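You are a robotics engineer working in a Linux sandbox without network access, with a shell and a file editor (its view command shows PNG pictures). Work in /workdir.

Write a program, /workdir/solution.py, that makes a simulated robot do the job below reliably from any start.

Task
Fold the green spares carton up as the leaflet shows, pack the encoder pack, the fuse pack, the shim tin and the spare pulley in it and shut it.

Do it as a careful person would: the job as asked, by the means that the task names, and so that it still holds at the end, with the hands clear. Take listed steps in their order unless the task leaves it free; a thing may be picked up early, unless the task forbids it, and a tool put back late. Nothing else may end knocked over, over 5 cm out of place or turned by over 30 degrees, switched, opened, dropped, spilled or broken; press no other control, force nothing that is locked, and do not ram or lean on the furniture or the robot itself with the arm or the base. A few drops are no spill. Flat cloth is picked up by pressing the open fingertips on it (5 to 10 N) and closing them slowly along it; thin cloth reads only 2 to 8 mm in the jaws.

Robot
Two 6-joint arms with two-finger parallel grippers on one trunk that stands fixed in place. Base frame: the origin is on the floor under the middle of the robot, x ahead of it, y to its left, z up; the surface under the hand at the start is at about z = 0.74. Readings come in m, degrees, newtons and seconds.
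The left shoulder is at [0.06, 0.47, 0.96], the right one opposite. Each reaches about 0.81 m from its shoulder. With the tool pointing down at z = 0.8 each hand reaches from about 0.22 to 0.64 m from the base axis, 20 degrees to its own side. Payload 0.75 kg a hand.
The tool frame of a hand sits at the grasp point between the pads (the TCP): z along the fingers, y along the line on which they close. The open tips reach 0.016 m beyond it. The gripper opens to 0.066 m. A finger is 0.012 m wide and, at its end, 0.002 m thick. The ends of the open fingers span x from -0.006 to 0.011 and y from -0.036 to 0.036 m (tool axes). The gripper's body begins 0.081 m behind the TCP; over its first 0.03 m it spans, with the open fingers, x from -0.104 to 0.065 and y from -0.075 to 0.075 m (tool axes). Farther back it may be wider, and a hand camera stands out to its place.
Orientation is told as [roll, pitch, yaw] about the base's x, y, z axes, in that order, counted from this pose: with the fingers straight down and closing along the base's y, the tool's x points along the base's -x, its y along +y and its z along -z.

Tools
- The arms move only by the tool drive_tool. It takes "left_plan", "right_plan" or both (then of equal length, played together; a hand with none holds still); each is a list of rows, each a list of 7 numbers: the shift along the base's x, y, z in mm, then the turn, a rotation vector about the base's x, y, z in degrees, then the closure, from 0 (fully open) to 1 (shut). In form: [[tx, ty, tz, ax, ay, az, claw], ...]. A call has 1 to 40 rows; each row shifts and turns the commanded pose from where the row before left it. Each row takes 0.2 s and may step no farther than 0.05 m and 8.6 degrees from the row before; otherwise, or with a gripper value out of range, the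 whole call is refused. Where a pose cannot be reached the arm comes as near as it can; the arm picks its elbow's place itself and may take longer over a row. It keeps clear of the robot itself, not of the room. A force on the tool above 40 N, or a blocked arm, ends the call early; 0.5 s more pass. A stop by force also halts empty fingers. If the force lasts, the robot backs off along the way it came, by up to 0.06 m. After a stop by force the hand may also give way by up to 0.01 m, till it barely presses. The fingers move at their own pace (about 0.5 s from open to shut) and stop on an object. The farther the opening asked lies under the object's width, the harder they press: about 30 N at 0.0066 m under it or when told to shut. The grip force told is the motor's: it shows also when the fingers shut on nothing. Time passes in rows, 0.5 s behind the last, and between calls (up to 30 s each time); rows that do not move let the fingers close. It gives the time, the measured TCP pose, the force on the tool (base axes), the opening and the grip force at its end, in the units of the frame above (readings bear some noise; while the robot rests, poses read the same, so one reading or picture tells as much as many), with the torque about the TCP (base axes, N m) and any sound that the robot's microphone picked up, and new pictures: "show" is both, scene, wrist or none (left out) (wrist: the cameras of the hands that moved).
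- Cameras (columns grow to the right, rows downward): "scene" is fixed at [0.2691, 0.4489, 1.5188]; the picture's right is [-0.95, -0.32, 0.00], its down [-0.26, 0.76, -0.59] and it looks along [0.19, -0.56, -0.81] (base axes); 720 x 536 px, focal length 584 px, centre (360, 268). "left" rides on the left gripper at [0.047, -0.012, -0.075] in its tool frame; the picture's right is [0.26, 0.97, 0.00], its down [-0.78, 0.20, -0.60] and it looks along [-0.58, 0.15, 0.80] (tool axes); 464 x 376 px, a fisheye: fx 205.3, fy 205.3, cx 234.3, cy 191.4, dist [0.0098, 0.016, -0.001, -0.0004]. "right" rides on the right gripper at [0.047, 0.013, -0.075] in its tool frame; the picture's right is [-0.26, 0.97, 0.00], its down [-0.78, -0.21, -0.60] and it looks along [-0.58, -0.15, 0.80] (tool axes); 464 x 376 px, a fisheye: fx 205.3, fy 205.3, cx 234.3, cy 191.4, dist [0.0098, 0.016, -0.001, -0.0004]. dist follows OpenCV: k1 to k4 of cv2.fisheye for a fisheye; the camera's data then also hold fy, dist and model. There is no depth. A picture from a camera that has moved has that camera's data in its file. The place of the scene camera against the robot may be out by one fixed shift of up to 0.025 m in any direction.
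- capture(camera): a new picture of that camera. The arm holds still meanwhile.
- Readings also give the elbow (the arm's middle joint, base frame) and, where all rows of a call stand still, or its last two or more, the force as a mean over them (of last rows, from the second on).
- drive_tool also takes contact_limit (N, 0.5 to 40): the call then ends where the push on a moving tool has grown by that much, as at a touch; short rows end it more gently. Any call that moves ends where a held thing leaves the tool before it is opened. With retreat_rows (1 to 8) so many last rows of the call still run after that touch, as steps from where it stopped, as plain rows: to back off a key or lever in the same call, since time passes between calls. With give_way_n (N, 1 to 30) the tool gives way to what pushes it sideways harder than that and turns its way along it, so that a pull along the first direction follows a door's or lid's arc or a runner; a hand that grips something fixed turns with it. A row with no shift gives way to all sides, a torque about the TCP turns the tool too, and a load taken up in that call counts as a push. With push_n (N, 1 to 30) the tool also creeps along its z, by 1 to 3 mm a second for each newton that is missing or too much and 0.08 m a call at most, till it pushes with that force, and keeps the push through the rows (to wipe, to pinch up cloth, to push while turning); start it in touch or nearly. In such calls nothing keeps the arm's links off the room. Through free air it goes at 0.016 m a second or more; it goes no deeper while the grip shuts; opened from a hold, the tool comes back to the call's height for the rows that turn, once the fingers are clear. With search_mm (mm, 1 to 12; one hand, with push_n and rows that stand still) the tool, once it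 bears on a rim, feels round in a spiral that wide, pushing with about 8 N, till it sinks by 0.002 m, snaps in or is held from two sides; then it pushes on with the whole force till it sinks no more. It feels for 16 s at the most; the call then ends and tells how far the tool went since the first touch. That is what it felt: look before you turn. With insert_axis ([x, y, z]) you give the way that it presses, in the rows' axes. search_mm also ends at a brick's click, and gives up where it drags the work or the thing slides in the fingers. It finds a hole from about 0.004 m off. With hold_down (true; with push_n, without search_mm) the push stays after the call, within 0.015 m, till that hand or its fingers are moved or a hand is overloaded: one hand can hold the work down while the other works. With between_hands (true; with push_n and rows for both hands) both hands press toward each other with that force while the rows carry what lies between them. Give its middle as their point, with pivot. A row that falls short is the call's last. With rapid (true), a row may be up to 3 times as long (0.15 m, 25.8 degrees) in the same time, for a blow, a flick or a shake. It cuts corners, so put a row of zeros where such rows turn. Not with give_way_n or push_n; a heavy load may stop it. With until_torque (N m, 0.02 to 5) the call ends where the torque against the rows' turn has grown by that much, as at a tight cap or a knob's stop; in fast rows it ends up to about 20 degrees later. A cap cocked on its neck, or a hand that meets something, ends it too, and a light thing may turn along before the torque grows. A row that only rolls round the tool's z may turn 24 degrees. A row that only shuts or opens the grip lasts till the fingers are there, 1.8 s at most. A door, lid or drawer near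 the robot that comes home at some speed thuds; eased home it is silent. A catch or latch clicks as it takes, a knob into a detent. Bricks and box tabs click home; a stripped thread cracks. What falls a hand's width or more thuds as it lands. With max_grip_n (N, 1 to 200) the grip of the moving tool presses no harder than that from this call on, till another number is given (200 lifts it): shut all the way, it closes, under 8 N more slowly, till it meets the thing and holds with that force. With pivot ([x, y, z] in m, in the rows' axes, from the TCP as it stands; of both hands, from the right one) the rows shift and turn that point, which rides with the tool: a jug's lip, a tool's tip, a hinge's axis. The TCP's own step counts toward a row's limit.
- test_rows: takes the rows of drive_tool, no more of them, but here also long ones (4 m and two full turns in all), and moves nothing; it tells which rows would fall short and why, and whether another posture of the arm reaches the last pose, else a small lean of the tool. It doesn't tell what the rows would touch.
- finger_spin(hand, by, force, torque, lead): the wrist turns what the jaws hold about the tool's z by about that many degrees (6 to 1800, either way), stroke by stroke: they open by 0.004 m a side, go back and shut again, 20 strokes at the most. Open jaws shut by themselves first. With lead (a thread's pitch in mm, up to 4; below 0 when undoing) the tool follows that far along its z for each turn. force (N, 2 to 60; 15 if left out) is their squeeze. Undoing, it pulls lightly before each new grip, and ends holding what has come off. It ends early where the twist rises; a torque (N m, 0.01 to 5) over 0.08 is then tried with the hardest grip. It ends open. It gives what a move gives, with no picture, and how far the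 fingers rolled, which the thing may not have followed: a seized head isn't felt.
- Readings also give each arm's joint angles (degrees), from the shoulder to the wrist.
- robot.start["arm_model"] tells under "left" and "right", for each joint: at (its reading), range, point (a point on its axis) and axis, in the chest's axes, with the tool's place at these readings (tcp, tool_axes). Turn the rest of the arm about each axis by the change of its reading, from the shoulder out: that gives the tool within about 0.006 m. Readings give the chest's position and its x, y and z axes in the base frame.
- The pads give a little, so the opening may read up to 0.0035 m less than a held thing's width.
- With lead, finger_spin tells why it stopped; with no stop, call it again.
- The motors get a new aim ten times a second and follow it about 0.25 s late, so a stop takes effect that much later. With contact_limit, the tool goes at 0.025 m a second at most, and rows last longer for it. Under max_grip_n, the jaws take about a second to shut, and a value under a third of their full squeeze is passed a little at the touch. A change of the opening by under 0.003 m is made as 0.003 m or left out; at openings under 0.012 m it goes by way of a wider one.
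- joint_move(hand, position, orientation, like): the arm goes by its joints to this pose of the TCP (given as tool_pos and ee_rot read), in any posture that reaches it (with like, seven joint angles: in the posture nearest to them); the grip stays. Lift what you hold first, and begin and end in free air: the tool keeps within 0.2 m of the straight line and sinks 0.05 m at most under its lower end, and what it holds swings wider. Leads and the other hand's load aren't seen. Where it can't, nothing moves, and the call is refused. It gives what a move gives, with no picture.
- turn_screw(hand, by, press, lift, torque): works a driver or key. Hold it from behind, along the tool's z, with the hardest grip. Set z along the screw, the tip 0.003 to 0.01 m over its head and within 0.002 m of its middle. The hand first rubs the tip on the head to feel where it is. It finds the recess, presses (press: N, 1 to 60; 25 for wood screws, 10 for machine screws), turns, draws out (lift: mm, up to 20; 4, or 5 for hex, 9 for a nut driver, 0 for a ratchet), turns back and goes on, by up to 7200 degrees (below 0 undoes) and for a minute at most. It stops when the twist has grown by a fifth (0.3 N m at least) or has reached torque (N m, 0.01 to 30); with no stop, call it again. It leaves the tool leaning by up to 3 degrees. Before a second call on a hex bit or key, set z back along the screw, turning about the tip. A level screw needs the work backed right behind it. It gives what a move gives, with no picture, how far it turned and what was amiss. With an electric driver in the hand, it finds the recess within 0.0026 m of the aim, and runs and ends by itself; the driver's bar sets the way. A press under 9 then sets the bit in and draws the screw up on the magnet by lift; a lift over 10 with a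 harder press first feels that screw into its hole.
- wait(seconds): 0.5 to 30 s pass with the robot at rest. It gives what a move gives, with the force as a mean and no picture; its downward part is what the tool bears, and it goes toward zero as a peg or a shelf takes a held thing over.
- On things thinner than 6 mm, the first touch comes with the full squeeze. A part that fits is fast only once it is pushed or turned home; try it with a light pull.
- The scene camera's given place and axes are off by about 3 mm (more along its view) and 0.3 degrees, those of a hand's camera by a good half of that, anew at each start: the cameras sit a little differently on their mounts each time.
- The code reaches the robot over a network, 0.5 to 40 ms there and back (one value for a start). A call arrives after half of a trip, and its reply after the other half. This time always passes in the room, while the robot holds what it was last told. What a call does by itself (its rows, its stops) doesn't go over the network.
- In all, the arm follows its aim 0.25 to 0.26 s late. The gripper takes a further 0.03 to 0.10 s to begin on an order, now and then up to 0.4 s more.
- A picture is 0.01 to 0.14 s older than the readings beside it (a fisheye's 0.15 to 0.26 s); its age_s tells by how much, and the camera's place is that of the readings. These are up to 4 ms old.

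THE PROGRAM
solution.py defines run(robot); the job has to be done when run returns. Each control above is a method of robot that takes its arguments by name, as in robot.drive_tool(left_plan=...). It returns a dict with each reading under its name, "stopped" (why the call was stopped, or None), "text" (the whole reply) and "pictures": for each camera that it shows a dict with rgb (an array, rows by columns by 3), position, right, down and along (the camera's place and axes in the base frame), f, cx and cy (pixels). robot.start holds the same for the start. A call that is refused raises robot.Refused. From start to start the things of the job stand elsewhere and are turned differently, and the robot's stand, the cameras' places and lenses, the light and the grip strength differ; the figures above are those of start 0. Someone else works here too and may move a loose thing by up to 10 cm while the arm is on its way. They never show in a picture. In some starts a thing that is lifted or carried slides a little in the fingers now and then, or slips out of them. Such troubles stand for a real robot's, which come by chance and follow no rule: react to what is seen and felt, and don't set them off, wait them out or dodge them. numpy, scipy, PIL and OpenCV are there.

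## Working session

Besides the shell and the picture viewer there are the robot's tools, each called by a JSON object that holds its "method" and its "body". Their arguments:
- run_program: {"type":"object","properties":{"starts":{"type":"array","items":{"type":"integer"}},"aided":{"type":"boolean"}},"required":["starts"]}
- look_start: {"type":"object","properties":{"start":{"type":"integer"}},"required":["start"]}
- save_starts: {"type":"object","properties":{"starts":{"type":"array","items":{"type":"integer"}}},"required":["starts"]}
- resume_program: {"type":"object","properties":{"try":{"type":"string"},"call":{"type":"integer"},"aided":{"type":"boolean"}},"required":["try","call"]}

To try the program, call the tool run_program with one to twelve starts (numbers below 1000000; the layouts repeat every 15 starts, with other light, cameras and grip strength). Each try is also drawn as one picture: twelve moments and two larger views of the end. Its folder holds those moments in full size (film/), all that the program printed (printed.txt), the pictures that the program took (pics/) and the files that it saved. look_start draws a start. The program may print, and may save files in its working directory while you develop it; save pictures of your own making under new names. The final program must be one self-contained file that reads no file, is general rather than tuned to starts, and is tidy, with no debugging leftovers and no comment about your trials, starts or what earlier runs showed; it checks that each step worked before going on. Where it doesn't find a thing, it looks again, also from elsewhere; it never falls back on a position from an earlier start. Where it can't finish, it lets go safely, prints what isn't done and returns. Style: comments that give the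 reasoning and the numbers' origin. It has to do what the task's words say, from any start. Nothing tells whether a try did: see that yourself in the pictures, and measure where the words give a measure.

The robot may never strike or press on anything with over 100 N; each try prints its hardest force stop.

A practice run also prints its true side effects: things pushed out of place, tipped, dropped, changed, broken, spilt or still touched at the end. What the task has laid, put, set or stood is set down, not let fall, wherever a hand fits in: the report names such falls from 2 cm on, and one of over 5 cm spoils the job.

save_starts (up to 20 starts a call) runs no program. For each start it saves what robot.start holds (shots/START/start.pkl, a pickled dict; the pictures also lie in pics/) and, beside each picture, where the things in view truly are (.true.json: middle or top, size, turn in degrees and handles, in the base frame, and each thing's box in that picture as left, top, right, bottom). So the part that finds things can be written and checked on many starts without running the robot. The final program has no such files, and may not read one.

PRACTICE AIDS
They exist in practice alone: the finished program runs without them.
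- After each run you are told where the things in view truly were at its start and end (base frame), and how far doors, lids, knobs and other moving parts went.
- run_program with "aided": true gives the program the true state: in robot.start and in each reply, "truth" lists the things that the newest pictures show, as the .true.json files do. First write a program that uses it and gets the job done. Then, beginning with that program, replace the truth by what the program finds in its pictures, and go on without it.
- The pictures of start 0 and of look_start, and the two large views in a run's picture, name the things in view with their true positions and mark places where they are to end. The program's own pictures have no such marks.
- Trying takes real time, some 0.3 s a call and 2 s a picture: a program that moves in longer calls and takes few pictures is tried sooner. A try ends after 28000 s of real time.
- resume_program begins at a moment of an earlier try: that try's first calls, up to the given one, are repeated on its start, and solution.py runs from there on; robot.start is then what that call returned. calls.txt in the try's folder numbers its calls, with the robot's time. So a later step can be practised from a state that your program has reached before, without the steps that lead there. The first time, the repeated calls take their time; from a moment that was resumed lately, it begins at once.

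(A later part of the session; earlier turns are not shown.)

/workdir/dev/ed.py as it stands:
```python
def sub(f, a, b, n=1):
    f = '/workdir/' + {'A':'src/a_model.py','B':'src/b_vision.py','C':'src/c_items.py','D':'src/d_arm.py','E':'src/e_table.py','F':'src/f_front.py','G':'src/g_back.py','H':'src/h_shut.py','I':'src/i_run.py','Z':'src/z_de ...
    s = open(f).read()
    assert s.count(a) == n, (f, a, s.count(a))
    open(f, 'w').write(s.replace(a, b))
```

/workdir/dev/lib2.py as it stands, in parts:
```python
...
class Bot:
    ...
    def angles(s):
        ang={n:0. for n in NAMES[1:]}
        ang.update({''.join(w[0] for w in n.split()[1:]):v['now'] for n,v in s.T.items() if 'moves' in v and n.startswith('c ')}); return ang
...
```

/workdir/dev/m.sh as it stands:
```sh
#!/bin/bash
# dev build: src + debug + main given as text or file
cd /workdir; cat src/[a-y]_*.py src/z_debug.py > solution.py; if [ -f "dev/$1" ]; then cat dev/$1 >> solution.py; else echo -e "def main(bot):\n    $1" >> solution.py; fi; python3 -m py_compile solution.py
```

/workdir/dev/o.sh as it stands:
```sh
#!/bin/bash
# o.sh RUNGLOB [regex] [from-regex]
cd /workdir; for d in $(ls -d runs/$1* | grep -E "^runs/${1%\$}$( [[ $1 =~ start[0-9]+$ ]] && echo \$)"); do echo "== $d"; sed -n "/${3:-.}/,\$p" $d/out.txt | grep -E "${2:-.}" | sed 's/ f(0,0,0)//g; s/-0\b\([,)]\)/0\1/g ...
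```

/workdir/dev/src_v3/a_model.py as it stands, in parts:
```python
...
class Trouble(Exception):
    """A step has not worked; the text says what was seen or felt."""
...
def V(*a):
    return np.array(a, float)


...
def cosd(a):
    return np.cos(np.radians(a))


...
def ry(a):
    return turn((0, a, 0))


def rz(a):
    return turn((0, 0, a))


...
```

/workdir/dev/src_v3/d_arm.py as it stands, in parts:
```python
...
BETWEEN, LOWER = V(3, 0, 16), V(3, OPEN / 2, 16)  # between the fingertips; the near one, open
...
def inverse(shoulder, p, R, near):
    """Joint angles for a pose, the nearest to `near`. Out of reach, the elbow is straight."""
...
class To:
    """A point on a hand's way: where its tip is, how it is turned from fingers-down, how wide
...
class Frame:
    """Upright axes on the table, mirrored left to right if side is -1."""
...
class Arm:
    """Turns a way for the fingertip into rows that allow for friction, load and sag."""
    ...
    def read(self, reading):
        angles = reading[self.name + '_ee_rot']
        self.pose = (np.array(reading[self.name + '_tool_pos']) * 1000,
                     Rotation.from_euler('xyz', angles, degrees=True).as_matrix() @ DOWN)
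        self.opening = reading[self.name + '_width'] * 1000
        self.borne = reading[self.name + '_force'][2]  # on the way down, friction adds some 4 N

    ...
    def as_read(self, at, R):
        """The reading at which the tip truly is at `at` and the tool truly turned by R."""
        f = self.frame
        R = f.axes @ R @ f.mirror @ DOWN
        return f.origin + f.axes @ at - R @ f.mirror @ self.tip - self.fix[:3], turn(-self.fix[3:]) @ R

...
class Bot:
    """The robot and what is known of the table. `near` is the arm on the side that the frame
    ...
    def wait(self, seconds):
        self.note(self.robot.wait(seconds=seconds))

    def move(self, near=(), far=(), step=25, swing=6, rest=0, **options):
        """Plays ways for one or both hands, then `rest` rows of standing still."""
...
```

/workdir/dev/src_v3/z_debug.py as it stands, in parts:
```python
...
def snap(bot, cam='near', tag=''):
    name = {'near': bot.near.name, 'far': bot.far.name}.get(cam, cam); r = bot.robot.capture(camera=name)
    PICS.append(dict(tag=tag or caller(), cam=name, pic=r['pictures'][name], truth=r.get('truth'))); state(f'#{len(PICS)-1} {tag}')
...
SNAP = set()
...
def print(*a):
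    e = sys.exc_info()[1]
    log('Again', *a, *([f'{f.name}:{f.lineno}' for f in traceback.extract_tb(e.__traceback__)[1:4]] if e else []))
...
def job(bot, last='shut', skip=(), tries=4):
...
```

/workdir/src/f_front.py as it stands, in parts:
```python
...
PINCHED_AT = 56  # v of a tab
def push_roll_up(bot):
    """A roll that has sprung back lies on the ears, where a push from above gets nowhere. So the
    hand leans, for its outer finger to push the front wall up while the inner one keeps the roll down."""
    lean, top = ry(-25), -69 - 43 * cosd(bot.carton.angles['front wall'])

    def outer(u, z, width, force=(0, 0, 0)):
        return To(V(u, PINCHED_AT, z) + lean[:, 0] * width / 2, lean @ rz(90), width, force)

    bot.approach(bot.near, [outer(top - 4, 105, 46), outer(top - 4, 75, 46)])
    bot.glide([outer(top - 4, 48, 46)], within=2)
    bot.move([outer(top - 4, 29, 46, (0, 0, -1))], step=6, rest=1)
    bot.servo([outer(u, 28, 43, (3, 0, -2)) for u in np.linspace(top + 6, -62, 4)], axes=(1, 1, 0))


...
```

```bash
cd /workdir; W=170 dev/o.sh 108_start30 "roll_inner|push_roll|lock_front|pinch|press_tabs|Again|>>" | cut -c1-150
```

```text
== runs/108_start30
   >> #0 hover:1324 r m0.91 fix(3.8,-2.1,7.5,2.1,1.4,-2.7) true (394,29,-10) est (-0.2,-0.1,1.4)  ls=87 rs=83 lfe=85 rfe=82~78 lbe=-43 rbe=-40 fw=51
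   >> #1 hover:1324 l m0.89 fix(-2.0,0.0,2.9,-0.7,-1.7,-0.7) true (395,30,-10) est (-0.1,-2.6,1.3)  ls=87 rs=81 lfe=85 rfe=80 lbe=-43 rbe=-40 fw=51
   >> #2 slide:1387 l m0.77 fix(-1.0,-0.9,1.6,-1.0,-2.1,0.3) true (391,7,-5) est (3.0,-6.2,2.1)  ls=87 rs=77~81 lfe=85~89 rfe=79 lbe=-43 rbe=-26~-41 f
   >> #3 square_sides:1602 r m0.85 fix(6.5,-7.7,3.7,0.4,0.9,-3.2) true (391,7,-5) est (-2.8,1.3,1.4)  ls=87 rs=77 lfe=85 rfe=79 lbe=-43 rbe=-26~-41 fw
   >> #4 square_sides:1602 l m0.94 fix(-5.5,3.0,2.2,-0.7,-1.5,-0.0) true (391,7,-5) est (-2.5,1.1,1.2)  ls=87 rs=77 lfe=85 rfe=79 lbe=-43 rbe=-26~-41 
   >> #5 hover:1324 l m0.76 fix(-2.9,0.2,3.6,-0.3,-1.3,-0.3) true (393,8,-6) est (-1.7,-0.5,1.7)  ls=92 rs=92 lfe=88 rfe=88~80 lbe=-43 rbe=-30~-41 fw=
[455] roll_inner_wall:1656 R(-149,54,83) e(-0.1,-1.9,0.7) F(-2,7,1) w24/0 
   >> #6 roll_inner_wall:1656 r m0.71 fix(0.8,-4.0,3.8,2.6,1.7,-1.9) true (394,7,-6) est (5.5,-2.2,1.7)  ls=92 rs=92 lfe=88 rfe=88~83 lbe=-43 rbe=-30~
[456] roll_inner_wall:1657 R(-147,53,55) e(2.2,-2.8,2.7) F(0,0,4) w24/0 
[457] roll_inner_wall:1657 R(-149,59,51) e(-0.1,3.0,-1.0) F(0,1,1) w24/0 
[458] roll_inner_wall:1657 R(-149,58,52) e(0.0,1.7,-0.5) F(-2,4,3) w24/0 
[460] roll_inner_wall:1658 R(-96,58,82) e(2.6,2.3,2.5) f(2,0,0) F(-5,8,1) w24/0 
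[461] roll_inner_wall:1661 R(-96,58,81) e(6.3,1.9,0.5) f(3,0,0) F(0,-1,1) w56/0 L(50,-28,8) e(-0.3,-0.4,0.1) f(-1,0,-15) F(4,3,14) w66/0 
[462] roll_inner_wall:1661 R(-86,59,82) e(3.8,3.4,0.4) f(4,0,-1) F(-7,8,1) w56/0 L(50,-28,8) e(-0.4,-0.4,0.1) f(-2,0,-15) F(12,7,14) w66/0 
[463] roll_inner_wall:1661 R(-74,59,77) e(0.6,2.7,-0.7) f(4,-1,-4) F(-9,11,3) w56/0 L(50,-28,8) e(-0.3,-0.5,0.1) f(-2,1,-15) F(8,5,14) w66/0 
[464] roll_inner_wall:1661 R(-65,55,69) e(-1.7,-0.7,-1.5) f(3,-3,-6) F(-7,10,4) w56/0 L(50,-28,8) e(-0.4,-0.5,0.1) f(-1,2,-15) F(4,0,15) w66/0 
[465] roll_inner_wall:1661 R(-59,55,58) e(-3.2,-1.0,-1.1) f(2,-2,-6) F(-5,8,6) w56/0 L(50,-28,8) e(-0.4,-0.5,0.1) f(0,2,-15) F(0,-1,14) w66/0 
[465] roll_inner_wall:1661 R(-57,55,47) e(-3.8,-1.0,-0.1) f(1,-2,-7) F(-4,6,7) w56/0 L(50,-28,8) e(-0.3,-0.5,0.0) f(1,2,-15) F(-1,-1,16) w66/0 
[466] roll_inner_wall:1661 R(-57,53,37) e(-3.0,-2.2,-0.8) f(1,-3,-9) F(-1,2,7) w56/0 L(50,-28,8) e(-0.4,-0.5,0.1) f(1,3,-15) F(-1,-2,17) w66/0 
[467] roll_inner_wall:1661 R(-59,54,29) e(-3.6,-1.5,-3.1) f(0,-2,-8) F(2,-1,5) w56/0 L(50,-28,8) e(-0.3,-0.4,0.1) f(2,3,-15) F(3,3,15) w66/0 
[468] roll_inner_wall:1665 R(-55,57,31) e(5.5,1.1,1.9) f(2,0,-3) F(6,-11,0) w42/0 L(50,-28,8) e(-0.4,-0.4,0.1) f(1,2,-15) F(6,3,15) w66/0 
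[469] roll_inner_wall:1665 R(-48,59,23) e(4.0,2.9,-1.1) f(2,0,-5) F(-6,9,4) w37/1 L(50,-28,8) e(-0.4,-0.5,0.0) f(1,2,-15) F(5,4,15) w66/0 
[470] roll_inner_wall:1665 R(-47,57,20) e(-0.5,1.7,1.2) f(2,0,-4) F(-6,8,6) w37/2 L(50,-28,8) e(-0.4,-0.5,0.0) f(1,2,-15) F(0,-1,14) w66/0 
[471] roll_inner_wall:1665 R(-47,56,14) e(-2.3,0.1,0.4) f(2,0,-5) F(-7,8,8) w38/4 L(50,-28,8) e(-0.4,-0.4,0.0) f(1,3,-15) F(-2,-3,15) w66/0 
[472] roll_inner_wall:1665 R(-48,54,11) e(0.0,0.0,0.0) F(-2,2,0) w34/4 L(50,-28,8) e(0.0,0.0,0.0) F(-4,-2,3) w66/0 STOP stopped in row 1 (right hand):
[474] roll_inner_wall:1665 R(-48,55,3) e(-3.0,-1.2,-5.8) f(2,0,-5) F(1,-9,7) w33/3 L(51,-28,8) e(1.4,0.2,0.4) f(2,3,-15) F(7,4,14) w66/0 
[475] roll_inner_wall:1665 R(-48,55,3) e(-2.5,-1.2,-1.8) f(2,0,2) F(-6,6,2) w33/9 L(52,-28,8) e(1.4,0.1,0.4) f(1,2,-15) F(7,3,15) w66/0 
[476] pinch:928 R(-59,55,4) e(3.4,-1.5,-0.6) f(0,0,7) F(6,-9,-11) w9/25 
[483] press_tabs_home:1675 L(-54,-58,80) e(2.0,2.2,0.1) F(8,7,-3) w66/0 
   >> #7 press_tabs_home:1675 l m0.88 fix(-0.4,-0.8,-0.6,-1.4,0.6,-0.3) true (395,8,-6) est (1.4,-1.2,2.4) tilt 1 lbe=-43 rbe=-30~-41 wt=72 iw=108
[485] press_tabs_home:1676 L(-56,-60,54) e(-0.4,0.3,-1.0) F(-1,-1,4) w0/26 
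[486] press_tabs_home:1678 L(-56,-62,47) e(0.4,-1.6,1.1) f(0,0,-4) F(2,-1,13) w0/26 
[488] press_tabs_home:1678 L(-56,-62,47) e(-0.1,-1.6,1.0) f(0,0,-12) F(-3,-4,19) w0/26 
[489] press_tabs_home:1678 L(-56,-62,47) e(-0.1,-1.6,0.8) f(0,0,-19) F(0,-1,26) w0/26 
[490] press_tabs_home:1678 L(-56,-61,46) e(0.1,-1.5,0.3) f(0,0,-26) F(2,0,32) w0/26 heard: click, click 
[492] press_tabs_home:1681 R(-59,55,8) e(0.9,-2.2,3.3) F(1,-2,-2) w20/0 
[494] press_tabs_home:1683 L(-57,-62,55) e(-0.0,-0.3,0.4) F(0,0,-6) w0/26 
[496] press_tabs_home:1684 R(-60,56,76) e(-1.4,1.3,-2.0) F(0,-1,-4) w20/0 L(-56,-89,103) e(0.4,1.0,2.5) F(7,7,-4) w66/0 
   >> #8 lock_front:1711 r m0.85 fix(3.3,-4.3,2.5,1.5,1.7,-2.2) true (394,10,-6) est (4.2,-5.8,1.4)  lbe=-43 rbe=-30~-41
```

```bash
cd /workdir; cat > dev/x9.py <<'EOF'
_p, N = Bot.pinch, [0]
def _pinch(s, *a):
    N[0] += 1
    if N[0] == 1: raise Trouble('forced')
    return _p(s, *a)
Bot.pinch = _pinch
_pr = push_roll_up
def push_roll_up(bot):
    _pr(bot); snap(bot, 'near', 'pushed')
def main(bot):
    job(bot, last='locked', tries=3)
EOF
dev/m.sh x9.py
```

```text
(no output)
```

{"method": "resume_program", "body": {"try": "103_start66", "call": 191, "aided": true}}

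```text
start 66: the program ran to its end; ended at 473 s after 90 calls; force stops 0; side effects: none; picture: runs/109_start66/film.png
truly, at the start (base frame, m): green spares carton middle [0.389, 0.121, 0.741], turned -88.0 degrees; encoder pack middle [0.413, 0.32, 0.749], turned -14.0 degrees; green spares carton inside top [0.391, 0.121, 0.743], turned -88.0 degrees; fuse pack middle [0.472, -0.077, 0.749], turned 106.0 degrees; shim tin middle [0.308, -0.143, 0.749], turned 119.0 degrees; spare pulley middle [0.489, 0.302, 0.748], turned 88.0 degrees; green spares carton right front ear middle [0.307, 0.005, 0.741], turned to -0.0 degrees (shut 90.0, open 0.0); green spares carton right side middle [0.392, 0.008, 0.741], turned to 0.0 degrees (shut 90.0, open 0.0); green spares carton right back ear middle [0.475, 0.01, 0.741], turned to 0.0 degrees (shut 90.0, open 0.0); green spares carton left front ear middle [0.3, 0.231, 0.741], turned to -0.0 degrees (shut 90.0, open 0.0); green spares carton left side middle [0.386, 0.234, 0.741], turned to 0.0 degrees (shut 90.0, open 0.0); green spares carton front wall middle [0.306, 0.118, 0.741], turned to -0.0 degrees (shut 90.0, open 0.0); green spares carton wall top middle [0.281, 0.117, 0.741], turned to -0.0 degrees (shut 90.0, open 0.0); yellow tray middle [0.405, 0.42, 0.752], turned -180.0 degrees; green spares carton inner wall middle [0.256, 0.117, 0.741], turned to 0.0 degrees (shut 90.0, open 0.0); green spares carton back wall middle [0.472, 0.123, 0.741], turned to -0.0 degrees (shut 90.0, open 0.0)
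truly, at the end (base frame, m): green spares carton middle [0.411, 0.049, 0.742], turned -89.0 degrees; encoder pack middle [0.413, 0.32, 0.749], turned -14.0 degrees; green spares carton inside top [0.413, 0.049, 0.743], turned -89.0 degrees; fuse pack middle [0.38, -0.224, 0.749], turned -178.0 degrees; shim tin middle [0.288, -0.226, 0.749], turned 119.0 degrees; spare pulley middle [0.489, 0.302, 0.748], turned 88.0 degrees; green spares carton wall top middle [0.352, 0.048, 0.785], turned to 90.7 degrees (shut 90.0, open 0.0); green spares carton inner wall middle [0.356, 0.048, 0.763], turned to 88.4 degrees (shut 90.0, open 0.0); green spares carton front wall middle [0.349, 0.048, 0.763], turned to 89.3 degrees (shut 90.0, open 0.0); green spares carton right side middle [0.412, -0.042, 0.763], turned to 91.8 degrees (shut 90.0, open 0.0); green spares carton left side middle [0.41, 0.139, 0.763], turned to 91.8 degrees (shut 90.0, open 0.0); green spares carton right back ear middle [0.488, -0.058, 0.763], turned to -42.9 degrees (shut 90.0, open 0.0); green spares carton left back ear middle [0.485, 0.157, 0.764], turned to -45.1 degrees (shut 90.0, open 0.0); green spares carton back wall middle [0.494, 0.049, 0.742], turned to -0.1 degrees (shut 90.0, open 0.0); green spares carton right lid wing middle [0.576, -0.053, 0.742], turned to 0.0 degrees (shut 90.0, open 0.0); green spares carton lid middle [0.572, 0.05, 0.742], turned to 0.1 degrees (shut 90.0, open 0.0)
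truly, parts that move: green spares carton right front ear turns from 90 (shut) to 0 (open) degrees: -0 at the start, -0 to 90.1 on the way, 89.6 at the end; green spares carton right side turns from 90 (shut) to 0 (open) degrees: 0 at the start, 0 to 92.1 on the way, 91.8 at the end; green spares carton right back ear turns from 90 (shut) to 0 (open) degrees: 0 at the start, -43 to 0 on the way, -42.9 at the end; green spares carton left front ear turns from 90 (shut) to 0 (open) degrees: -0 at the start, -0 to 90.1 on the way, 89.6 at the end; green spares carton left side turns from 90 (shut) to 0 (open) degrees: 0 at the start, 0 to 92.1 on the way, 91.8 at the end; green spares carton front wall turns from 90 (shut) to 0 (open) degrees: -0 at the start, -0 to 90.7 on the way, 89.3 at the end; green spares carton wall top turns from 90 (shut) to 0 (open) degrees: -0 at the start, -0 to 98.7 on the way, 90.7 at the end; green spares carton inner wall turns from 90 (shut) to 0 (open) degrees: 0 at the start, 0 to 108.8 on the way, 88.4 at the end
```

```bash
cd /workdir; W=170 dev/o.sh 109_start66 "roll_inner|push_roll|lock_front|pinch|press_tabs|Again|>>|clear" "Again" | cut -c1-170
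```

```text
== runs/109_start66
Again Trying to roll the inner wall in and lock it: forced lock_front:1704 _pinch:2395
[394] clear_hands:2192 R(-45,57,2) e(0.2,0.1,-0.3) F(4,-5,5) w34/12 L(66,-30,7) e(0.3,0.0,0.5) F(3,0,5) w66/0 
[397] clear_hands:2199 R(-49,59,67) e(-3.4,0.7,-5.0) F(1,-2,-4) w48/0 
[399] clear_hands:2199 L(65,-66,63) e(-1.6,0.2,-5.3) F(9,5,-6) w66/0 
   >> #6 square_sides:1602 r m0.93 fix(-3.9,-1.5,-7.1,-3.2,-3.0,1.5) true (406,47,-1) est (7.9,-1.3,-0.3)  ls=92 rs=92 lfe=88 rfe=88 lbe=-45 rbe=-43 fw=52~45 wt=57~61 iw=
   >> #7 square_sides:1602 l m0.93 fix(6.3,2.0,-1.3,0.5,-1.3,-0.3) true (406,47,-1) est (7.6,-1.4,-0.2)  ls=92 rs=92 lfe=88 rfe=88 lbe=-45 rbe=-43 fw=52~45 wt=57~61 iw=24
   >> #8 hover:1324 l m0.81 fix(2.7,-1.2,-0.1,0.1,-1.7,-0.4) true (409,47,0) est (2.7,0.2,-0.9)  ls=92 rs=92 lfe=88 rfe=88 lbe=-45 rbe=-43 fw=52~44 wt=57 iw=24
[432] roll_inner_wall:1656 R(-121,53,109) e(-0.5,-2.7,-1.1) F(-4,8,1) w56/0 
   >> #9 roll_inner_wall:1656 r m0.86 fix(-4.1,0.7,-5.6,-1.5,-4.7,2.2) true (409,47,0) est (1.2,-5.7,-0.3)  ls=92 rs=92 lfe=88 rfe=88 lbe=-45 rbe=-43 fw=52~45 wt=57 iw=24
[434] roll_inner_wall:1657 R(-118,57,82) e(2.9,1.1,1.9) F(0,-1,2) w56/0 
[435] roll_inner_wall:1657 R(-120,56,80) e(0.3,0.1,0.3) F(2,-2,3) w56/0 
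[436] roll_inner_wall:1658 R(-100,54,62) e(-1.0,-2.2,1.2) F(-6,9,1) w56/0 
[436] roll_inner_wall:1661 R(-89,55,63) e(-0.0,-1.1,1.1) f(1,0,-1) F(-6,9,1) w56/0 L(61,-31,6) e(-0.0,-0.0,-0.1) f(0,0,-15) F(1,0,17) w66/0 
[437] roll_inner_wall:1661 R(-66,59,54) e(1.4,2.8,-3.3) f(1,0,-4) F(-7,9,2) w56/0 L(61,-31,6) e(0.1,-0.1,-0.1) f(-1,0,-15) F(4,2,17) w66/0 
[438] roll_inner_wall:1661 R(-53,59,42) e(0.1,2.6,-5.3) f(1,0,-6) F(-8,10,3) w56/0 L(61,-31,6) e(0.0,-0.0,-0.1) f(0,0,-15) F(4,3,16) w66/0 
[439] roll_inner_wall:1661 R(-55,58,36) e(-1.6,2.3,-2.0) f(-1,1,-5) F(2,-2,6) w56/0 L(61,-31,6) e(0.0,-0.0,-0.1) f(0,0,-15) F(0,1,16) w66/0 
[440] roll_inner_wall:1661 R(-56,58,33) e(0.0,2.3,1.1) f(-1,-1,-5) F(2,1,8) w56/1 L(61,-31,6) e(0.0,-0.1,-0.1) f(0,0,-15) F(1,0,14) w66/0 
[441] roll_inner_wall:1665 R(-54,59,28) e(6.1,2.9,-0.9) f(2,0,-4) F(6,-9,4) w42/0 L(61,-31,6) e(-0.1,0.0,-0.1) f(-1,0,-15) F(8,5,15) w66/0 
[442] roll_inner_wall:1665 R(-52,58,25) e(-0.7,2.0,0.8) f(2,0,-4) F(-7,8,5) w38/1 L(61,-31,6) e(-0.1,-0.1,-0.1) f(-1,0,-15) F(7,4,15) w66/0 
[443] roll_inner_wall:1665 R(-49,54,19) e(-2.3,-1.4,-0.3) f(2,0,-4) F(-2,0,7) w38/4 L(61,-31,6) e(-0.0,-0.3,-0.1) f(-1,0,-15) F(5,2,14) w66/0 
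[444] roll_inner_wall:1665 R(-49,53,17) e(-4.5,-2.4,2.7) f(2,0,-4) F(-11,9,9) w37/3 L(61,-31,6) e(-0.0,-0.3,-0.1) f(-1,1,-15) F(4,3,15) w66/0 
[445] roll_inner_wall:1665 R(-51,53,9) e(0.0,0.0,0.0) F(0,-2,1) w35/1 L(61,-31,6) e(0.0,0.0,0.0) F(1,1,4) w66/0 STOP stopped in row 1 (right hand): the held thing left th
[447] roll_inner_wall:1665 R(-49,57,1) e(-3.9,1.2,-8.1) f(2,0,-6) F(1,-7,-1) w35/5 L(62,-31,6) e(0.8,-0.0,0.5) f(0,1,-15) F(6,2,18) w66/0 
[448] roll_inner_wall:1665 R(-50,57,1) e(-3.6,1.5,-4.1) f(2,0,2) F(-11,12,3) w33/10 L(62,-32,6) e(1.0,-0.1,0.5) f(0,1,-15) F(6,1,17) w66/0 
[450] pinch:928 R(-59,57,4) e(4.2,1.2,-1.1) f(0,0,9) F(7,-7,-10) w12/17 
[452] pinch:930 R(-62,57,3) e(-2.1,-0.2,-2.9) f(0,0,3) F(-8,9,0) w9/18 
[459] press_tabs_home:1675 L(-57,-62,81) e(-1.0,-2.5,0.6) F(7,6,-3) w66/0 
   >> #10 press_tabs_home:1675 l m0.91 fix(-0.3,-2.3,-1.1,-0.6,-1.7,-1.1) true (412,47,1) est (1.3,-1.3,-1.5) tilt 1 lbe=-45 rbe=-43 wt=72 iw=109~105
[461] press_tabs_home:1676 L(-56,-61,55) e(-0.3,-1.1,0.1) F(-6,-4,2) w0/16 
[462] press_tabs_home:1678 L(-56,-60,48) e(0.2,-0.0,1.5) f(0,0,-4) F(-2,-3,8) w0/16 
[463] press_tabs_home:1678 L(-55,-60,47) e(0.6,0.1,1.1) f(0,0,-12) F(2,0,18) w0/15 
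[465] press_tabs_home:1678 L(-56,-60,47) e(0.4,0.2,0.7) f(0,0,-19) F(2,2,23) w0/16 
[466] press_tabs_home:1678 L(-56,-60,46) e(0.5,0.1,0.3) f(0,0,-26) F(2,2,30) w0/15 heard: click, click 
[467] press_tabs_home:1681 R(-61,62,4) e(1.1,0.0,-1.6) F(-6,11,2) w20/0 
[470] press_tabs_home:1683 L(-58,-61,56) e(-1.4,-0.5,0.5) F(0,1,-5) w0/16 
[471] press_tabs_home:1684 R(-62,63,70) e(-0.7,1.1,-4.4) F(1,-1,-5) w20/0 L(-58,-89,101) e(-1.8,1.2,1.3) F(6,5,-4) w66/0 
   >> #11 lock_front:1711 r m0.78 fix(-1.5,-0.4,-6.7,-2.0,-4.1,1.3) true (411,49,1) est (-2.7,-5.2,-1.5)  lbe=-45 rbe=-43
```

```bash
cd /workdir; cat > dev/x9.py <<'EOF'
_p, N = Bot.pinch, [0]
def _pinch(s, *a):
    N[0] += 1
    _p(s, *a)
    if N[0] == 1:
        s.wait(6); raise Trouble('forced')
Bot.pinch = _pinch
_pr = push_roll_up
def push_roll_up(bot):
    _pr(bot); snap(bot, 'near', 'pushed')
SNAP.add('roll_inner_wall')
def main(bot):
    job(bot, last='locked', tries=3)
EOF
dev/m.sh x9.py
```

```text
(no output)
```

{"method": "resume_program", "body": {"try": "103_start66", "call": 191, "aided": true}}

```text
start 66: the program ran to its end; ended at 482 s after 101 calls; force stops 0; side effects: kit box is still touched; kit box back is still touched; picture: runs/110_start66/film.png
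truly, at the start (base frame, m): green spares carton middle [0.389, 0.121, 0.741], turned -88.0 degrees; encoder pack middle [0.413, 0.32, 0.749], turned -14.0 degrees; green spares carton inside top [0.391, 0.121, 0.743], turned -88.0 degrees; fuse pack middle [0.472, -0.077, 0.749], turned 106.0 degrees; shim tin middle [0.308, -0.143, 0.749], turned 119.0 degrees; spare pulley middle [0.489, 0.302, 0.748], turned 88.0 degrees; green spares carton right front ear middle [0.307, 0.005, 0.741], turned to -0.0 degrees (shut 90.0, open 0.0); green spares carton right side middle [0.392, 0.008, 0.741], turned to 0.0 degrees (shut 90.0, open 0.0); green spares carton right back ear middle [0.475, 0.01, 0.741], turned to 0.0 degrees (shut 90.0, open 0.0); green spares carton left front ear middle [0.3, 0.231, 0.741], turned to -0.0 degrees (shut 90.0, open 0.0); green spares carton left side middle [0.386, 0.234, 0.741], turned to 0.0 degrees (shut 90.0, open 0.0); green spares carton front wall middle [0.306, 0.118, 0.741], turned to -0.0 degrees (shut 90.0, open 0.0); green spares carton wall top middle [0.281, 0.117, 0.741], turned to -0.0 degrees (shut 90.0, open 0.0); yellow tray middle [0.405, 0.42, 0.752], turned -180.0 degrees; green spares carton inner wall middle [0.256, 0.117, 0.741], turned to 0.0 degrees (shut 90.0, open 0.0); green spares carton back wall middle [0.472, 0.123, 0.741], turned to -0.0 degrees (shut 90.0, open 0.0)
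truly, at the end (base frame, m): green spares carton middle [0.409, 0.05, 0.741], turned -91.0 degrees; encoder pack middle [0.413, 0.32, 0.749], turned -14.0 degrees; green spares carton inside top [0.411, 0.05, 0.743], turned -91.0 degrees; fuse pack middle [0.38, -0.224, 0.749], turned -178.0 degrees; shim tin middle [0.288, -0.226, 0.749], turned 119.0 degrees; spare pulley middle [0.489, 0.302, 0.748], turned 88.0 degrees; green spares carton back wall middle [0.492, 0.048, 0.741], turned to -0.0 degrees (shut 90.0, open 0.0); green spares carton left back ear middle [0.487, 0.156, 0.764], turned to -45.1 degrees (shut 90.0, open 0.0); green spares carton left side middle [0.411, 0.141, 0.763], turned to 92.1 degrees (shut 90.0, open 0.0); green spares carton right side middle [0.407, -0.041, 0.763], turned to 92.1 degrees (shut 90.0, open 0.0); green spares carton lid middle [0.57, 0.047, 0.741], turned to 0.0 degrees (shut 90.0, open 0.0); green spares carton right front ear middle [0.349, -0.012, 0.762], turned to 88.5 degrees (shut 90.0, open 0.0); green spares carton right back ear middle [0.483, -0.059, 0.763], turned to -42.9 degrees (shut 90.0, open 0.0); green spares carton left front ear middle [0.352, 0.115, 0.762], turned to 88.5 degrees (shut 90.0, open 0.0); green spares carton left lid wing middle [0.575, 0.149, 0.742], turned to 1.4 degrees (shut 90.0, open 0.0); green spares carton inner wall middle [0.344, 0.051, 0.786], turned to 63.7 degrees (shut 90.0, open 0.0)
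truly, parts that move: green spares carton right front ear turns from 90 (shut) to 0 (open) degrees: -0 at the start, -0 to 90.1 on the way, 88.5 at the end; green spares carton right side turns from 90 (shut) to 0 (open) degrees: 0 at the start, 0 to 92.1 on the way, 92.1 at the end; green spares carton right back ear turns from 90 (shut) to 0 (open) degrees: 0 at the start, -43 to 0 on the way, -42.9 at the end; green spares carton left front ear turns from 90 (shut) to 0 (open) degrees: -0 at the start, -0 to 90.1 on the way, 88.5 at the end; green spares carton left side turns from 90 (shut) to 0 (open) degrees: 0 at the start, 0 to 92.1 on the way, 92.1 at the end; green spares carton front wall turns from 90 (shut) to 0 (open) degrees: -0 at the start, -0 to 90.6 on the way, 52.2 at the end; green spares carton wall top turns from 90 (shut) to 0 (open) degrees: -0 at the start, -0 to 97.1 on the way, 54.1 at the end; green spares carton inner wall turns from 90 (shut) to 0 (open) degrees: 0 at the start, 0 to 109.1 on the way, 63.7 at the end
```

```bash
cd /workdir; W=190 dev/o.sh 110_start66 "." "Again" | cut -c1-190 | grep -v "square_sides\|park\|work_from\|survey\|press_down\|hover" | head -70
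```

```text
== runs/110_start66
Again Trying to roll the inner wall in and lock it: forced lock_front:1704 _pinch:2397
[406] clear_hands:2192 R(-56,57,4) e(0.3,0.1,-0.2) F(6,-9,2) w9/18 L(64,-31,7) e(0.4,-0.1,0.8) F(2,1,6) w66/0 
[409] clear_hands:2199 R(-57,59,70) e(-0.8,1.0,-4.4) F(0,-2,-5) w23/0 
[412] clear_hands:2199 L(61,-68,64) e(-2.4,-1.8,-3.8) F(9,6,-5) w66/0 
[447] push_roll_up:1621 R(-1,104,103) e(0.6,4.5,2.3) F(4,-4,-4) w66/0 
Again Trying to roll the inner wall in and lock it: the right arm cannot reach lock_front:1696 roll_inner_wall:1652 push_roll_up:2401
[448] clear_hands:2192 R(-1,105,103) e(-0.2,0.5,-0.5) F(0,-1,-2) w66/0 L(60,-25,6) e(-0.1,0.1,0.2) F(1,1,2) w66/0 
[450] clear_hands:2199 R(-2,153,151) e(-1.2,-1.2,-1.6) F(6,-7,-4) w66/0 
[453] clear_hands:2199 L(57,-61,64) e(-2.0,-1.2,-2.2) F(10,4,-4) w66/0 
[482] push_roll_up:1621 R(-3,103,100) e(-0.1,2.3,-0.7) F(4,-4,-4) w66/0 
Again Trying to roll the inner wall in and lock it: the right arm cannot reach lock_front:1696 roll_inner_wall:1652 push_roll_up:2401
FAIL gave up: roll the inner wall in and lock it 2387
END t=482 calls=292 pics=30 real=179 cpu=12 from 12:30:50
```

```bash
cd /workdir; cat src/a_model.py | sed -n 1,218p
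```

```text
"""Folds the green spares carton up, packs the four spares in it and shuts it.

Units are mm, degrees and newtons. Work on the carton is planned in its own frame: the
origin is on the table under the middle of the base, u points to the lid, v to the left
and z up. Whatever is done on both sides is written for the left and mirrored.

The arms are soft, their readings are some mm off and their force readings are mostly
friction. So a hand looks at the carton before it touches it, from the attitude it will
work in, and forces are set through the joints' stiffness instead of being read.

Places on the carton follow from the blank's outline (PANELS) and the fingers' shape
(FINGER), with 5 to 10 mm to spare for a hand's error. Forces follow from the creases, which
yield at some 0.2 N m: 5 N at a flap's edge, and twice that or more to hold the carton.
"""
from collections import namedtuple
from contextlib import suppress
from functools import partial
from itertools import product, takewhile

import cv2
import numpy as np
from scipy.spatial.transform import Rotation

TABLE = 740.  # height of the table top, from the task
CARD = 3.     # thickness of the card


class Trouble(Exception):
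    """A step has not worked; the text says what was seen or felt."""


# ---------------------------------------------------------------- geometry

def V(*a):
    return np.array(a, float)


def sind(a):
    return np.sin(np.radians(a))


def cosd(a):
    return np.cos(np.radians(a))


def norm(a):
    return np.linalg.norm(a, axis=-1)


def turn(vector):
    """Rotation matrix of a rotation vector."""
    v = np.radians(np.array(vector, float))
    a = np.sqrt(v @ v)
    if a < 1e-12:
        return np.eye(3)
    x, y, z = v / a
    K = np.array([[0, -z, y], [z, 0, -x], [-y, x, 0]])
    return np.eye(3) + np.sin(a) * K + (1 - np.cos(a)) * K @ K


def rotvec(R):
    return np.degrees(Rotation.from_matrix(R).as_rotvec())


def rx(a):
    return turn((a, 0, 0))


def ry(a):
    return turn((0, a, 0))


def rz(a):
    return turn((0, 0, a))


def lean_and_yaw(R):
    """A rotation as a turn about z followed by a lean; the four numbers blend without wrapping."""
    yaw = np.degrees(np.arctan2(R[1, 0] - R[0, 1], R[0, 0] + R[1, 1]))
    return np.r_[rotvec(R @ rz(-yaw)), yaw]


def wrap(a, period=360):
    return (a + period / 2) % period - period / 2


UP = V(0, 0, 1)


# ---------------------------------------------------------------- the carton

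def mirrored(outline):
    return [(u, -v) for u, v in outline][::-1]


def symmetric(half):
    return half + mirrored(half)


# The blank's outline and creases, measured in wrist pictures of it lying flat.
SIDE = [(-58.2, 91.5), (58.2, 91.5), (58.2, 135.3), (-58.2, 135.3)]
FRONT_EAR = [(-58.2, 94.6), (-58.2, 133.3), (-95, 133.3), (-114.2, 124.3), (-114.2, 94.6)]
BACK_EAR = [(58.2, 94.6), (108.2, 94.6), (108.2, 124.3), (90, 133.3), (58.2, 133.3)]
WING = [(110.5, 87.3), (210.9, 87.3), (197.3, 123.5), (149.5, 123.5), (135, 116.2),
        (122, 107.3), (114, 98.3)]
INNER = [(-152.8, 32), (-156.1, 34), (-156.1, 68), (-152.8, 70), (-152.8, 87.7), (-111.4, 89.3)]

# Every crease is at 0 degrees in the flat blank and at 90 in the shut carton.
Panel = namedtuple('Panel', 'parent hinge axis outline')
PANELS = {
    'base': Panel(None, None, None, symmetric([(-61.5, 91.5), (61.5, 91.5)])),
    'left side': Panel('base', (0, 91.5), (1, 0), SIDE),
    'right side': Panel('base', (0, -91.5), (-1, 0), mirrored(SIDE)),
    'left front ear': Panel('left side', (-58.2, 0), (0, 1), FRONT_EAR),
    'right front ear': Panel('right side', (-58.2, 0), (0, 1), mirrored(FRONT_EAR)),
    'left back ear': Panel('left side', (58.2, 0), (0, -1), BACK_EAR),
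    'right back ear': Panel('right side', (58.2, 0), (0, -1), mirrored(BACK_EAR)),
    'front wall': Panel('base', (-61.5, 0), (0, 1), symmetric([(-104.5, 93), (-61.5, 93)])),
    'wall top': Panel('front wall', (-104.5, 0), (0, 1),
                      symmetric([(-111.4, 89.3), (-104.5, 89.3)])),
    'inner wall': Panel('wall top', (-111.4, 0), (0, 1), symmetric(INNER)),
    'back wall': Panel('base', (61.5, 0), (0, -1), symmetric([(61.5, 91.8), (104.8, 91.8)])),
    'lid': Panel('back wall', (104.8, 0), (0, -1), symmetric([(104.8, 88.7), (218, 88.7)])),
    'left wing': Panel('lid', (0, 87.3), (1, 0), WING),
    'right wing': Panel('lid', (0, -87.3), (-1, 0), mirrored(WING)),
    'tuck': Panel('lid', (218, 0), (0, -1), symmetric([(218, 83.2), (252.8, 72)])),
}
NAMES = list(PANELS)
CREASES = NAMES[1:]


def placed(angles):
    """Rotation and shift that take each panel from the flat blank to its folded place."""
    out = {'base': (np.eye(3), np.zeros(3))}
    for name in CREASES:
        panel = PANELS[name]
        R, t = out[panel.parent]
        hinge = V(*panel.hinge, CARD / 2)
        Q = turn(V(*panel.axis, 0) * angles.get(name, 0))
        out[name] = R @ Q, t + R @ (hinge - Q @ hinge)
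    return out


def family(name):
    """Indices of a panel and of all that hang on it."""
    return [NAMES.index(name)] + [i for n in CREASES if PANELS[n].parent == name
                                  for i in family(n)]


def draw_blank():
    """Map of the flat blank in half millimetres, holding each panel's index."""
    labels = np.full((600, 900), -1, 'i2')
    for i in reversed(range(len(NAMES))):
        mask = np.zeros(labels.shape, 'u1')
        corners = (np.array(PANELS[NAMES[i]].outline) + [180, 150]) * 32
        cv2.fillPoly(mask, [np.round(corners).astype('i4')], 1, shift=4)
        labels[mask > 0] = i
    return labels


LABELS = draw_blank()


def panel_at(uv):
    k = np.round((uv + [180, 150]) * 2).clip(0, [899, 599]).astype(int)
    return LABELS[k[..., 1], k[..., 0]]


def panel_edges():
    """Points every 3 mm round each panel: their places, their outward normals, their panels
    and the crease they lie on (0 for a cut edge)."""
    found = []
    for i, name in enumerate(NAMES):
        a = np.array(PANELS[name].outline, float)
        b = np.roll(a, -1, 0)
        sense = np.sign(np.sum(a[:, 0] * b[:, 1] - a[:, 1] * b[:, 0]))
        for A, B in zip(a, b):
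            along = (B - A) / norm(B - A)
            out = V(along[1], -along[0]) * sense
            for s in np.arange(2.5, norm(B - A) - 2, 3):
                beyond = panel_at(A + along * s + 0.9 * out)
                found.append((*(A + along * s), *out, 0, i, 0 if beyond < 0 else max(i, beyond)))
    for v in np.r_[35:68:3, -35:-68:-3]:  # the two slots in the base
        found += [(-57.7, v, 1, 0, 0, 0, 0), (-53, v, -1, 0, 0, 0, 0)]
    found = np.array(found)
    return found[:, :2], found[:, 2:5], *found[:, 5:].T.astype(int)


def dense(outline):
    """An outline in short pieces, for a fisheye bends long ones."""
    corners = np.c_[outline, np.zeros(len(outline))]
    return np.vstack([np.linspace(a, b, int(norm(b - a) / 8) + 1, endpoint=False)
                      for a, b in zip(corners, np.roll(corners, -1, 0))])


EDGE_AT, EDGE_OUT, EDGE_PANEL, EDGE_CREASE = panel_edges()
OUTLINES = [dense(panel.outline) for panel in PANELS.values()]


class Carton:
    """Where the carton stands (x, y, yaw) and how far each crease is folded. While its lid is pinned
    to the table it rocks back, for the crease between them is stiffer than the carton is heavy."""

    def __init__(self, pose, angles=None, pinned=False):
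        self.pose, self.pinned = np.array(pose, float), pinned
        self.angles = dict(angles or dict.fromkeys(CREASES, 0.))

    def copy(self):
        return Carton(self.pose, self.angles, self.pinned)

    def panels(self):
        """All panels' rotations and shifts in the base frame."""
        folded = placed(self.angles)
        R, t = (np.array(a) for a in zip(*folded.values()))
        tilt, shift = folded['back wall' if self.pinned else 'base']
        Q = rz(self.pose[2]) @ tilt.T
        return Q @ R, (t - shift) @ Q.T + V(*self.pose[:2], TABLE)
```

```bash
cd /workdir; cat src/[a-y]_*.py > /tmp/lib.py; cat > /tmp/r.py <<'EOF'
exec(open('/tmp/lib.py').read())
np.set_printoptions(precision=0, suppress=True)
rd = {n+k: v for n,s in (('left',1),('right',-1)) for k, v in (('_ee_rot',[0,0,0]),('_tool_pos',[.35,.15*s,.95]),('_width',.066),('_force',[0,0,0]))}
for pose in ((409,47,0),(395,0,0),(380,-50,5)):
  for lean in (0,-10,-15,-25):
    arm = Arm('right',-1,rd); arm.frame = Frame(pose,-1); arm.tip=BETWEEN
    out=[]
    for u,z in ((-100,105),(-100,29),(-62,28)):
        L = ry(lean)
        p,R = arm.as_read(V(u,56,z)+L[:,0]*23, L@rz(90))
        q = inverse(arm.shoulder,p,R,V(50,20,80,0,80,-40))
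        out.append(q)
    print(pose, lean, *out)
EOF
python3 /tmp/r.py
```

```text
(409, 47, 0) 0 [  59.   42.   64.    0.   74. -211.] [  59.   48.   68.    0.   64. -211.] [  56.   52.   59.    0.   68. -214.]
(409, 47, 0) -10 [  63.   38.   71.  -10.   66. -204.] [  63.   44.   75.  -11.   57. -202.] [  59.   48.   68.  -10.   59. -206.]
(409, 47, 0) -15 [  65.   36.   75.  -15.   63. -199.] [  65.   43.   78.  -17.   54. -196.] [  61.   46.   72.  -16.   56. -201.]
(409, 47, 0) -25 [  69.   34.   80.  -27.   59. -188.] [  69.   42.   83.  -31.   50. -182.] [  65.   44.   78.  -30.   51. -188.]
(395, 0, 0) 0 [  58.   32.   82.    0.   66. -212.] [  58.   39.   85.    0.   56. -212.] [  54.   43.   78.    0.   59. -216.]
(395, 0, 0) -10 [  62.   29.   87.  -10.   59. -203.] [  62.   36.   90.  -12.   49. -201.] [  58.   40.   85.  -11.   51. -206.]
(395, 0, 0) -15 [  64.   27.   90.  -16.   57. -198.] [  64.   35.   93.  -19.   46. -194.] [  60.   38.   88.  -18.   48. -199.]
(395, 0, 0) -25 [  68.   26.   95.  -29.   53. -185.] [  68.   34.   97.  -34.   44. -178.] [  64.   37.   93.  -33.   44. -183.]
(380, -50, 5) 0 [ 55.  23.  97.   0.  60. 140.] [ 55.  32. 100.   0.  48. 140.] [ 51.  35.  93.   0.  52. 136.]
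(380, -50, 5) -10 [  59.   19.  103.  -10.   52. -210.] [  59.   28.  106.  -13.   40. -207.] [  55.   32.  100.  -11.   43. -212.]
(380, -50, 5) -15 [  61.   18.  106.  -17.   49. -204.] [  61.   27.  109.  -21.   37. -198.] [  57.   30.  103.  -19.   39. -204.]
(380, -50, 5) -25 [  66.   16.  111.  -32.   45. -188.] [  66.   26.  114.  -41.   34. -176.] [  61.   29.  109.  -39.   34. -183.]
```

```bash
cd /workdir; python3 - <<'EOF'
exec(open('/workdir/dev/ed.py').read())
sub('F', """    lean, top = ry(-25), -69 - 43 * cosd(bot.carton.angles['front wall'])

    def outer(u, z, width, force=(0, 0, 0)):
        return To(V(u, PINCHED_AT, z) + lean[:, 0] * width / 2, lean @ rz(90), width, force)
""", """    R = ry(-24) @ rz(72)  # at 90 the wrist would run out of roll
    top = -69 - 43 * cosd(bot.carton.angles['front wall'])

    def outer(u, z, width, force=(0, 0, 0)):
        return To(V(u, PINCHED_AT + 6, z) - R[:, 1] * width / 2, R, width, force)
""")
EOF
dev/m.sh x9.py
```

```text
(no output)
```

{"method": "resume_program", "body": {"try": "103_start66", "call": 191, "aided": true}}

```text
start 66: the program ran to its end; ended at 444 s after 78 calls; force stops 0; side effects: none; picture: runs/111_start66/film.png
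truly, at the start (base frame, m): green spares carton middle [0.389, 0.121, 0.741], turned -88.0 degrees; encoder pack middle [0.413, 0.32, 0.749], turned -14.0 degrees; green spares carton inside top [0.391, 0.121, 0.743], turned -88.0 degrees; fuse pack middle [0.472, -0.077, 0.749], turned 106.0 degrees; shim tin middle [0.308, -0.143, 0.749], turned 119.0 degrees; spare pulley middle [0.489, 0.302, 0.748], turned 88.0 degrees; green spares carton right front ear middle [0.307, 0.005, 0.741], turned to -0.0 degrees (shut 90.0, open 0.0); green spares carton right side middle [0.392, 0.008, 0.741], turned to 0.0 degrees (shut 90.0, open 0.0); green spares carton right back ear middle [0.475, 0.01, 0.741], turned to 0.0 degrees (shut 90.0, open 0.0); green spares carton left front ear middle [0.3, 0.231, 0.741], turned to -0.0 degrees (shut 90.0, open 0.0); green spares carton left side middle [0.386, 0.234, 0.741], turned to 0.0 degrees (shut 90.0, open 0.0); green spares carton front wall middle [0.306, 0.118, 0.741], turned to -0.0 degrees (shut 90.0, open 0.0); green spares carton wall top middle [0.281, 0.117, 0.741], turned to -0.0 degrees (shut 90.0, open 0.0); yellow tray middle [0.405, 0.42, 0.752], turned -180.0 degrees; green spares carton inner wall middle [0.256, 0.117, 0.741], turned to 0.0 degrees (shut 90.0, open 0.0); green spares carton back wall middle [0.472, 0.123, 0.741], turned to -0.0 degrees (shut 90.0, open 0.0)
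truly, at the end (base frame, m): green spares carton middle [0.398, 0.048, 0.742], turned -91.0 degrees; encoder pack middle [0.413, 0.32, 0.749], turned -14.0 degrees; green spares carton inside top [0.4, 0.048, 0.743], turned -91.0 degrees; fuse pack middle [0.38, -0.224, 0.749], turned -178.0 degrees; shim tin middle [0.288, -0.226, 0.749], turned 119.0 degrees; spare pulley middle [0.489, 0.302, 0.748], turned 88.0 degrees; green spares carton wall top middle [0.34, 0.05, 0.784], turned to 91.0 degrees (shut 90.0, open 0.0); green spares carton inner wall middle [0.344, 0.05, 0.763], turned to 88.1 degrees (shut 90.0, open 0.0); green spares carton front wall middle [0.336, 0.05, 0.763], turned to 89.3 degrees (shut 90.0, open 0.0); green spares carton right side middle [0.396, -0.043, 0.763], turned to 91.7 degrees (shut 90.0, open 0.0); green spares carton left side middle [0.401, 0.139, 0.763], turned to 91.8 degrees (shut 90.0, open 0.0); green spares carton left back ear middle [0.476, 0.154, 0.763], turned to -45.1 degrees (shut 90.0, open 0.0); green spares carton right back ear middle [0.472, -0.061, 0.763], turned to -42.9 degrees (shut 90.0, open 0.0); green spares carton back wall middle [0.481, 0.046, 0.742], turned to -0.0 degrees (shut 90.0, open 0.0); green spares carton lid middle [0.559, 0.044, 0.741], turned to 0.0 degrees (shut 90.0, open 0.0); green spares carton right lid wing middle [0.559, -0.059, 0.742], turned to 0.0 degrees (shut 90.0, open 0.0)
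truly, parts that move: green spares carton right front ear turns from 90 (shut) to 0 (open) degrees: -0 at the start, -0 to 90.1 on the way, 89.6 at the end; green spares carton right side turns from 90 (shut) to 0 (open) degrees: 0 at the start, 0 to 92.1 on the way, 91.7 at the end; green spares carton right back ear turns from 90 (shut) to 0 (open) degrees: 0 at the start, -43 to 0 on the way, -42.9 at the end; green spares carton left front ear turns from 90 (shut) to 0 (open) degrees: -0 at the start, -0 to 90.1 on the way, 89.6 at the end; green spares carton left side turns from 90 (shut) to 0 (open) degrees: 0 at the start, 0 to 92.1 on the way, 91.8 at the end; green spares carton front wall turns from 90 (shut) to 0 (open) degrees: -0 at the start, -0 to 90.7 on the way, 89.3 at the end; green spares carton wall top turns from 90 (shut) to 0 (open) degrees: -0 at the start, -0 to 99.1 on the way, 91 at the end; green spares carton inner wall turns from 90 (shut) to 0 (open) degrees: 0 at the start, 0 to 108.6 on the way, 88.1 at the end
```

```bash
cd /workdir; W=190 dev/o.sh 111_start66 "Again|push_roll|roll_inner|pinch|pushed|heard" "Again" | cut -c1-190 | sed 's/ L(.*//' | head -50
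```

```text
== runs/111_start66
Again Trying to roll the inner wall in and lock it: forced lock_front:1705 _pinch:2398
[430] pinch:928 R(-59,55,5) e(-0.9,-0.9,-1.1) F(2,-3,6) w8/21 
[436] press_tabs_home:1679
```

```bash
cd /workdir; cat > dev/x9.py <<'EOF'
_p, N = Bot.pinch, [0]
def _pinch(s, *a):
    N[0] += 1
    if N[0] == 1:
        s.move([To(width=0, at=s.near.at + (-5, 0, 3))], max_grip_n=8); s.wait(8); s.move([To(width=36)], rest=3, max_grip_n=200); raise Trouble('forced')
    _p(s, *a)
Bot.pinch = _pinch
_pr = push_roll_up
def push_roll_up(bot):
    _pr(bot); snap(bot, 'near', 'pushed')
_ss = square_sides
def square_sides(bot):
    _ss(bot)
    if N[0]: SNAP.add('roll_inner_wall'); SNAP.add('push_roll_up')
def main(bot):
    job(bot, last='locked', tries=3)
EOF
dev/m.sh x9.py
```

```text
(no output)
```

{"method": "resume_program", "body": {"try": "103_start66", "call": 191, "aided": true}}

```text
start 66: the program ran to its end; ended at 483 s after 105 calls; force stops 0; side effects: none; picture: runs/112_start66/film.png
truly, at the start (base frame, m): green spares carton middle [0.389, 0.121, 0.741], turned -88.0 degrees; encoder pack middle [0.413, 0.32, 0.749], turned -14.0 degrees; green spares carton inside top [0.391, 0.121, 0.743], turned -88.0 degrees; fuse pack middle [0.472, -0.077, 0.749], turned 106.0 degrees; shim tin middle [0.308, -0.143, 0.749], turned 119.0 degrees; spare pulley middle [0.489, 0.302, 0.748], turned 88.0 degrees; green spares carton right front ear middle [0.307, 0.005, 0.741], turned to -0.0 degrees (shut 90.0, open 0.0); green spares carton right side middle [0.392, 0.008, 0.741], turned to 0.0 degrees (shut 90.0, open 0.0); green spares carton right back ear middle [0.475, 0.01, 0.741], turned to 0.0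 degrees (shut 90.0, open 0.0); green spares carton left front ear middle [0.3, 0.231, 0.741], turned to -0.0 degrees (shut 90.0, open 0.0); green spares carton left side middle [0.386, 0.234, 0.741], turned to 0.0 degrees (shut 90.0, open 0.0); green spares carton front wall middle [0.306, 0.118, 0.741], turned to -0.0 degrees (shut 90.0, open 0.0); green spares carton wall top middle [0.281, 0.117, 0.741], turned to -0.0 degrees (shut 90.0, open 0.0); yellow tray middle [0.405, 0.42, 0.752], turned -180.0 degrees; green spares carton inner wall middle [0.256, 0.117, 0.741], turned to 0.0 degrees (shut 90.0, open 0.0); green spares carton back wall middle [0.472, 0.123, 0.741], turned to -0.0 degrees (shut 90.0, open 0.0)
truly, at the end (base frame, m): green spares carton middle [0.412, 0.047, 0.742], turned -91.0 degrees; encoder pack middle [0.413, 0.32, 0.749], turned -14.0 degrees; green spares carton inside top [0.414, 0.047, 0.743], turned -91.0 degrees; fuse pack middle [0.38, -0.224, 0.749], turned -178.0 degrees; shim tin middle [0.288, -0.226, 0.749], turned 119.0 degrees; spare pulley middle [0.489, 0.302, 0.748], turned 88.0 degrees; green spares carton wall top middle [0.353, 0.048, 0.784], turned to 91.2 degrees (shut 90.0, open 0.0); green spares carton inner wall middle [0.357, 0.048, 0.763], turned to 87.8 degrees (shut 90.0, open 0.0); green spares carton front wall middle [0.35, 0.048, 0.763], turned to 89.3 degrees (shut 90.0, open 0.0); green spares carton right side middle [0.41, -0.044, 0.763], turned to 91.8 degrees (shut 90.0, open 0.0); green spares carton left side middle [0.413, 0.138, 0.763], turned to 91.8 degrees (shut 90.0, open 0.0); green spares carton right back ear middle [0.486, -0.062, 0.763], turned to -42.9 degrees (shut 90.0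, open 0.0); green spares carton left back ear middle [0.489, 0.154, 0.763], turned to -45.1 degrees (shut 90.0, open 0.0); green spares carton back wall middle [0.495, 0.046, 0.742], turned to -0.1 degrees (shut 90.0, open 0.0); green spares carton right lid wing middle [0.574, -0.058, 0.742], turned to 0.1 degrees (shut 90.0, open 0.0); green spares carton lid middle [0.573, 0.044, 0.742], turned to 0.0 degrees (shut 90.0, open 0.0)
truly, parts that move: green spares carton right front ear turns from 90 (shut) to 0 (open) degrees: -0 at the start, -0 to 90.1 on the way, 89.6 at the end; green spares carton right side turns from 90 (shut) to 0 (open) degrees: 0 at the start, 0 to 92.1 on the way, 91.8 at the end; green spares carton right back ear turns from 90 (shut) to 0 (open) degrees: 0 at the start, -43 to 0 on the way, -42.9 at the end; green spares carton left front ear turns from 90 (shut) to 0 (open) degrees: -0 at the start, -0 to 90.1 on the way, 89.6 at the end; green spares carton left side turns from 90 (shut) to 0 (open) degrees: 0 at the start, 0 to 92.1 on the way, 91.8 at the end; green spares carton front wall turns from 90 (shut) to 0 (open) degrees: -0 at the start, -0 to 90.6 on the way, 89.3 at the end; green spares carton wall top turns from 90 (shut) to 0 (open) degrees: -0 at the start, -0 to 98.3 on the way, 91.2 at the end; green spares carton inner wall turns from 90 (shut) to 0 (open) degrees: 0 at the start, 0 to 108.8 on the way, 87.8 at the end
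```

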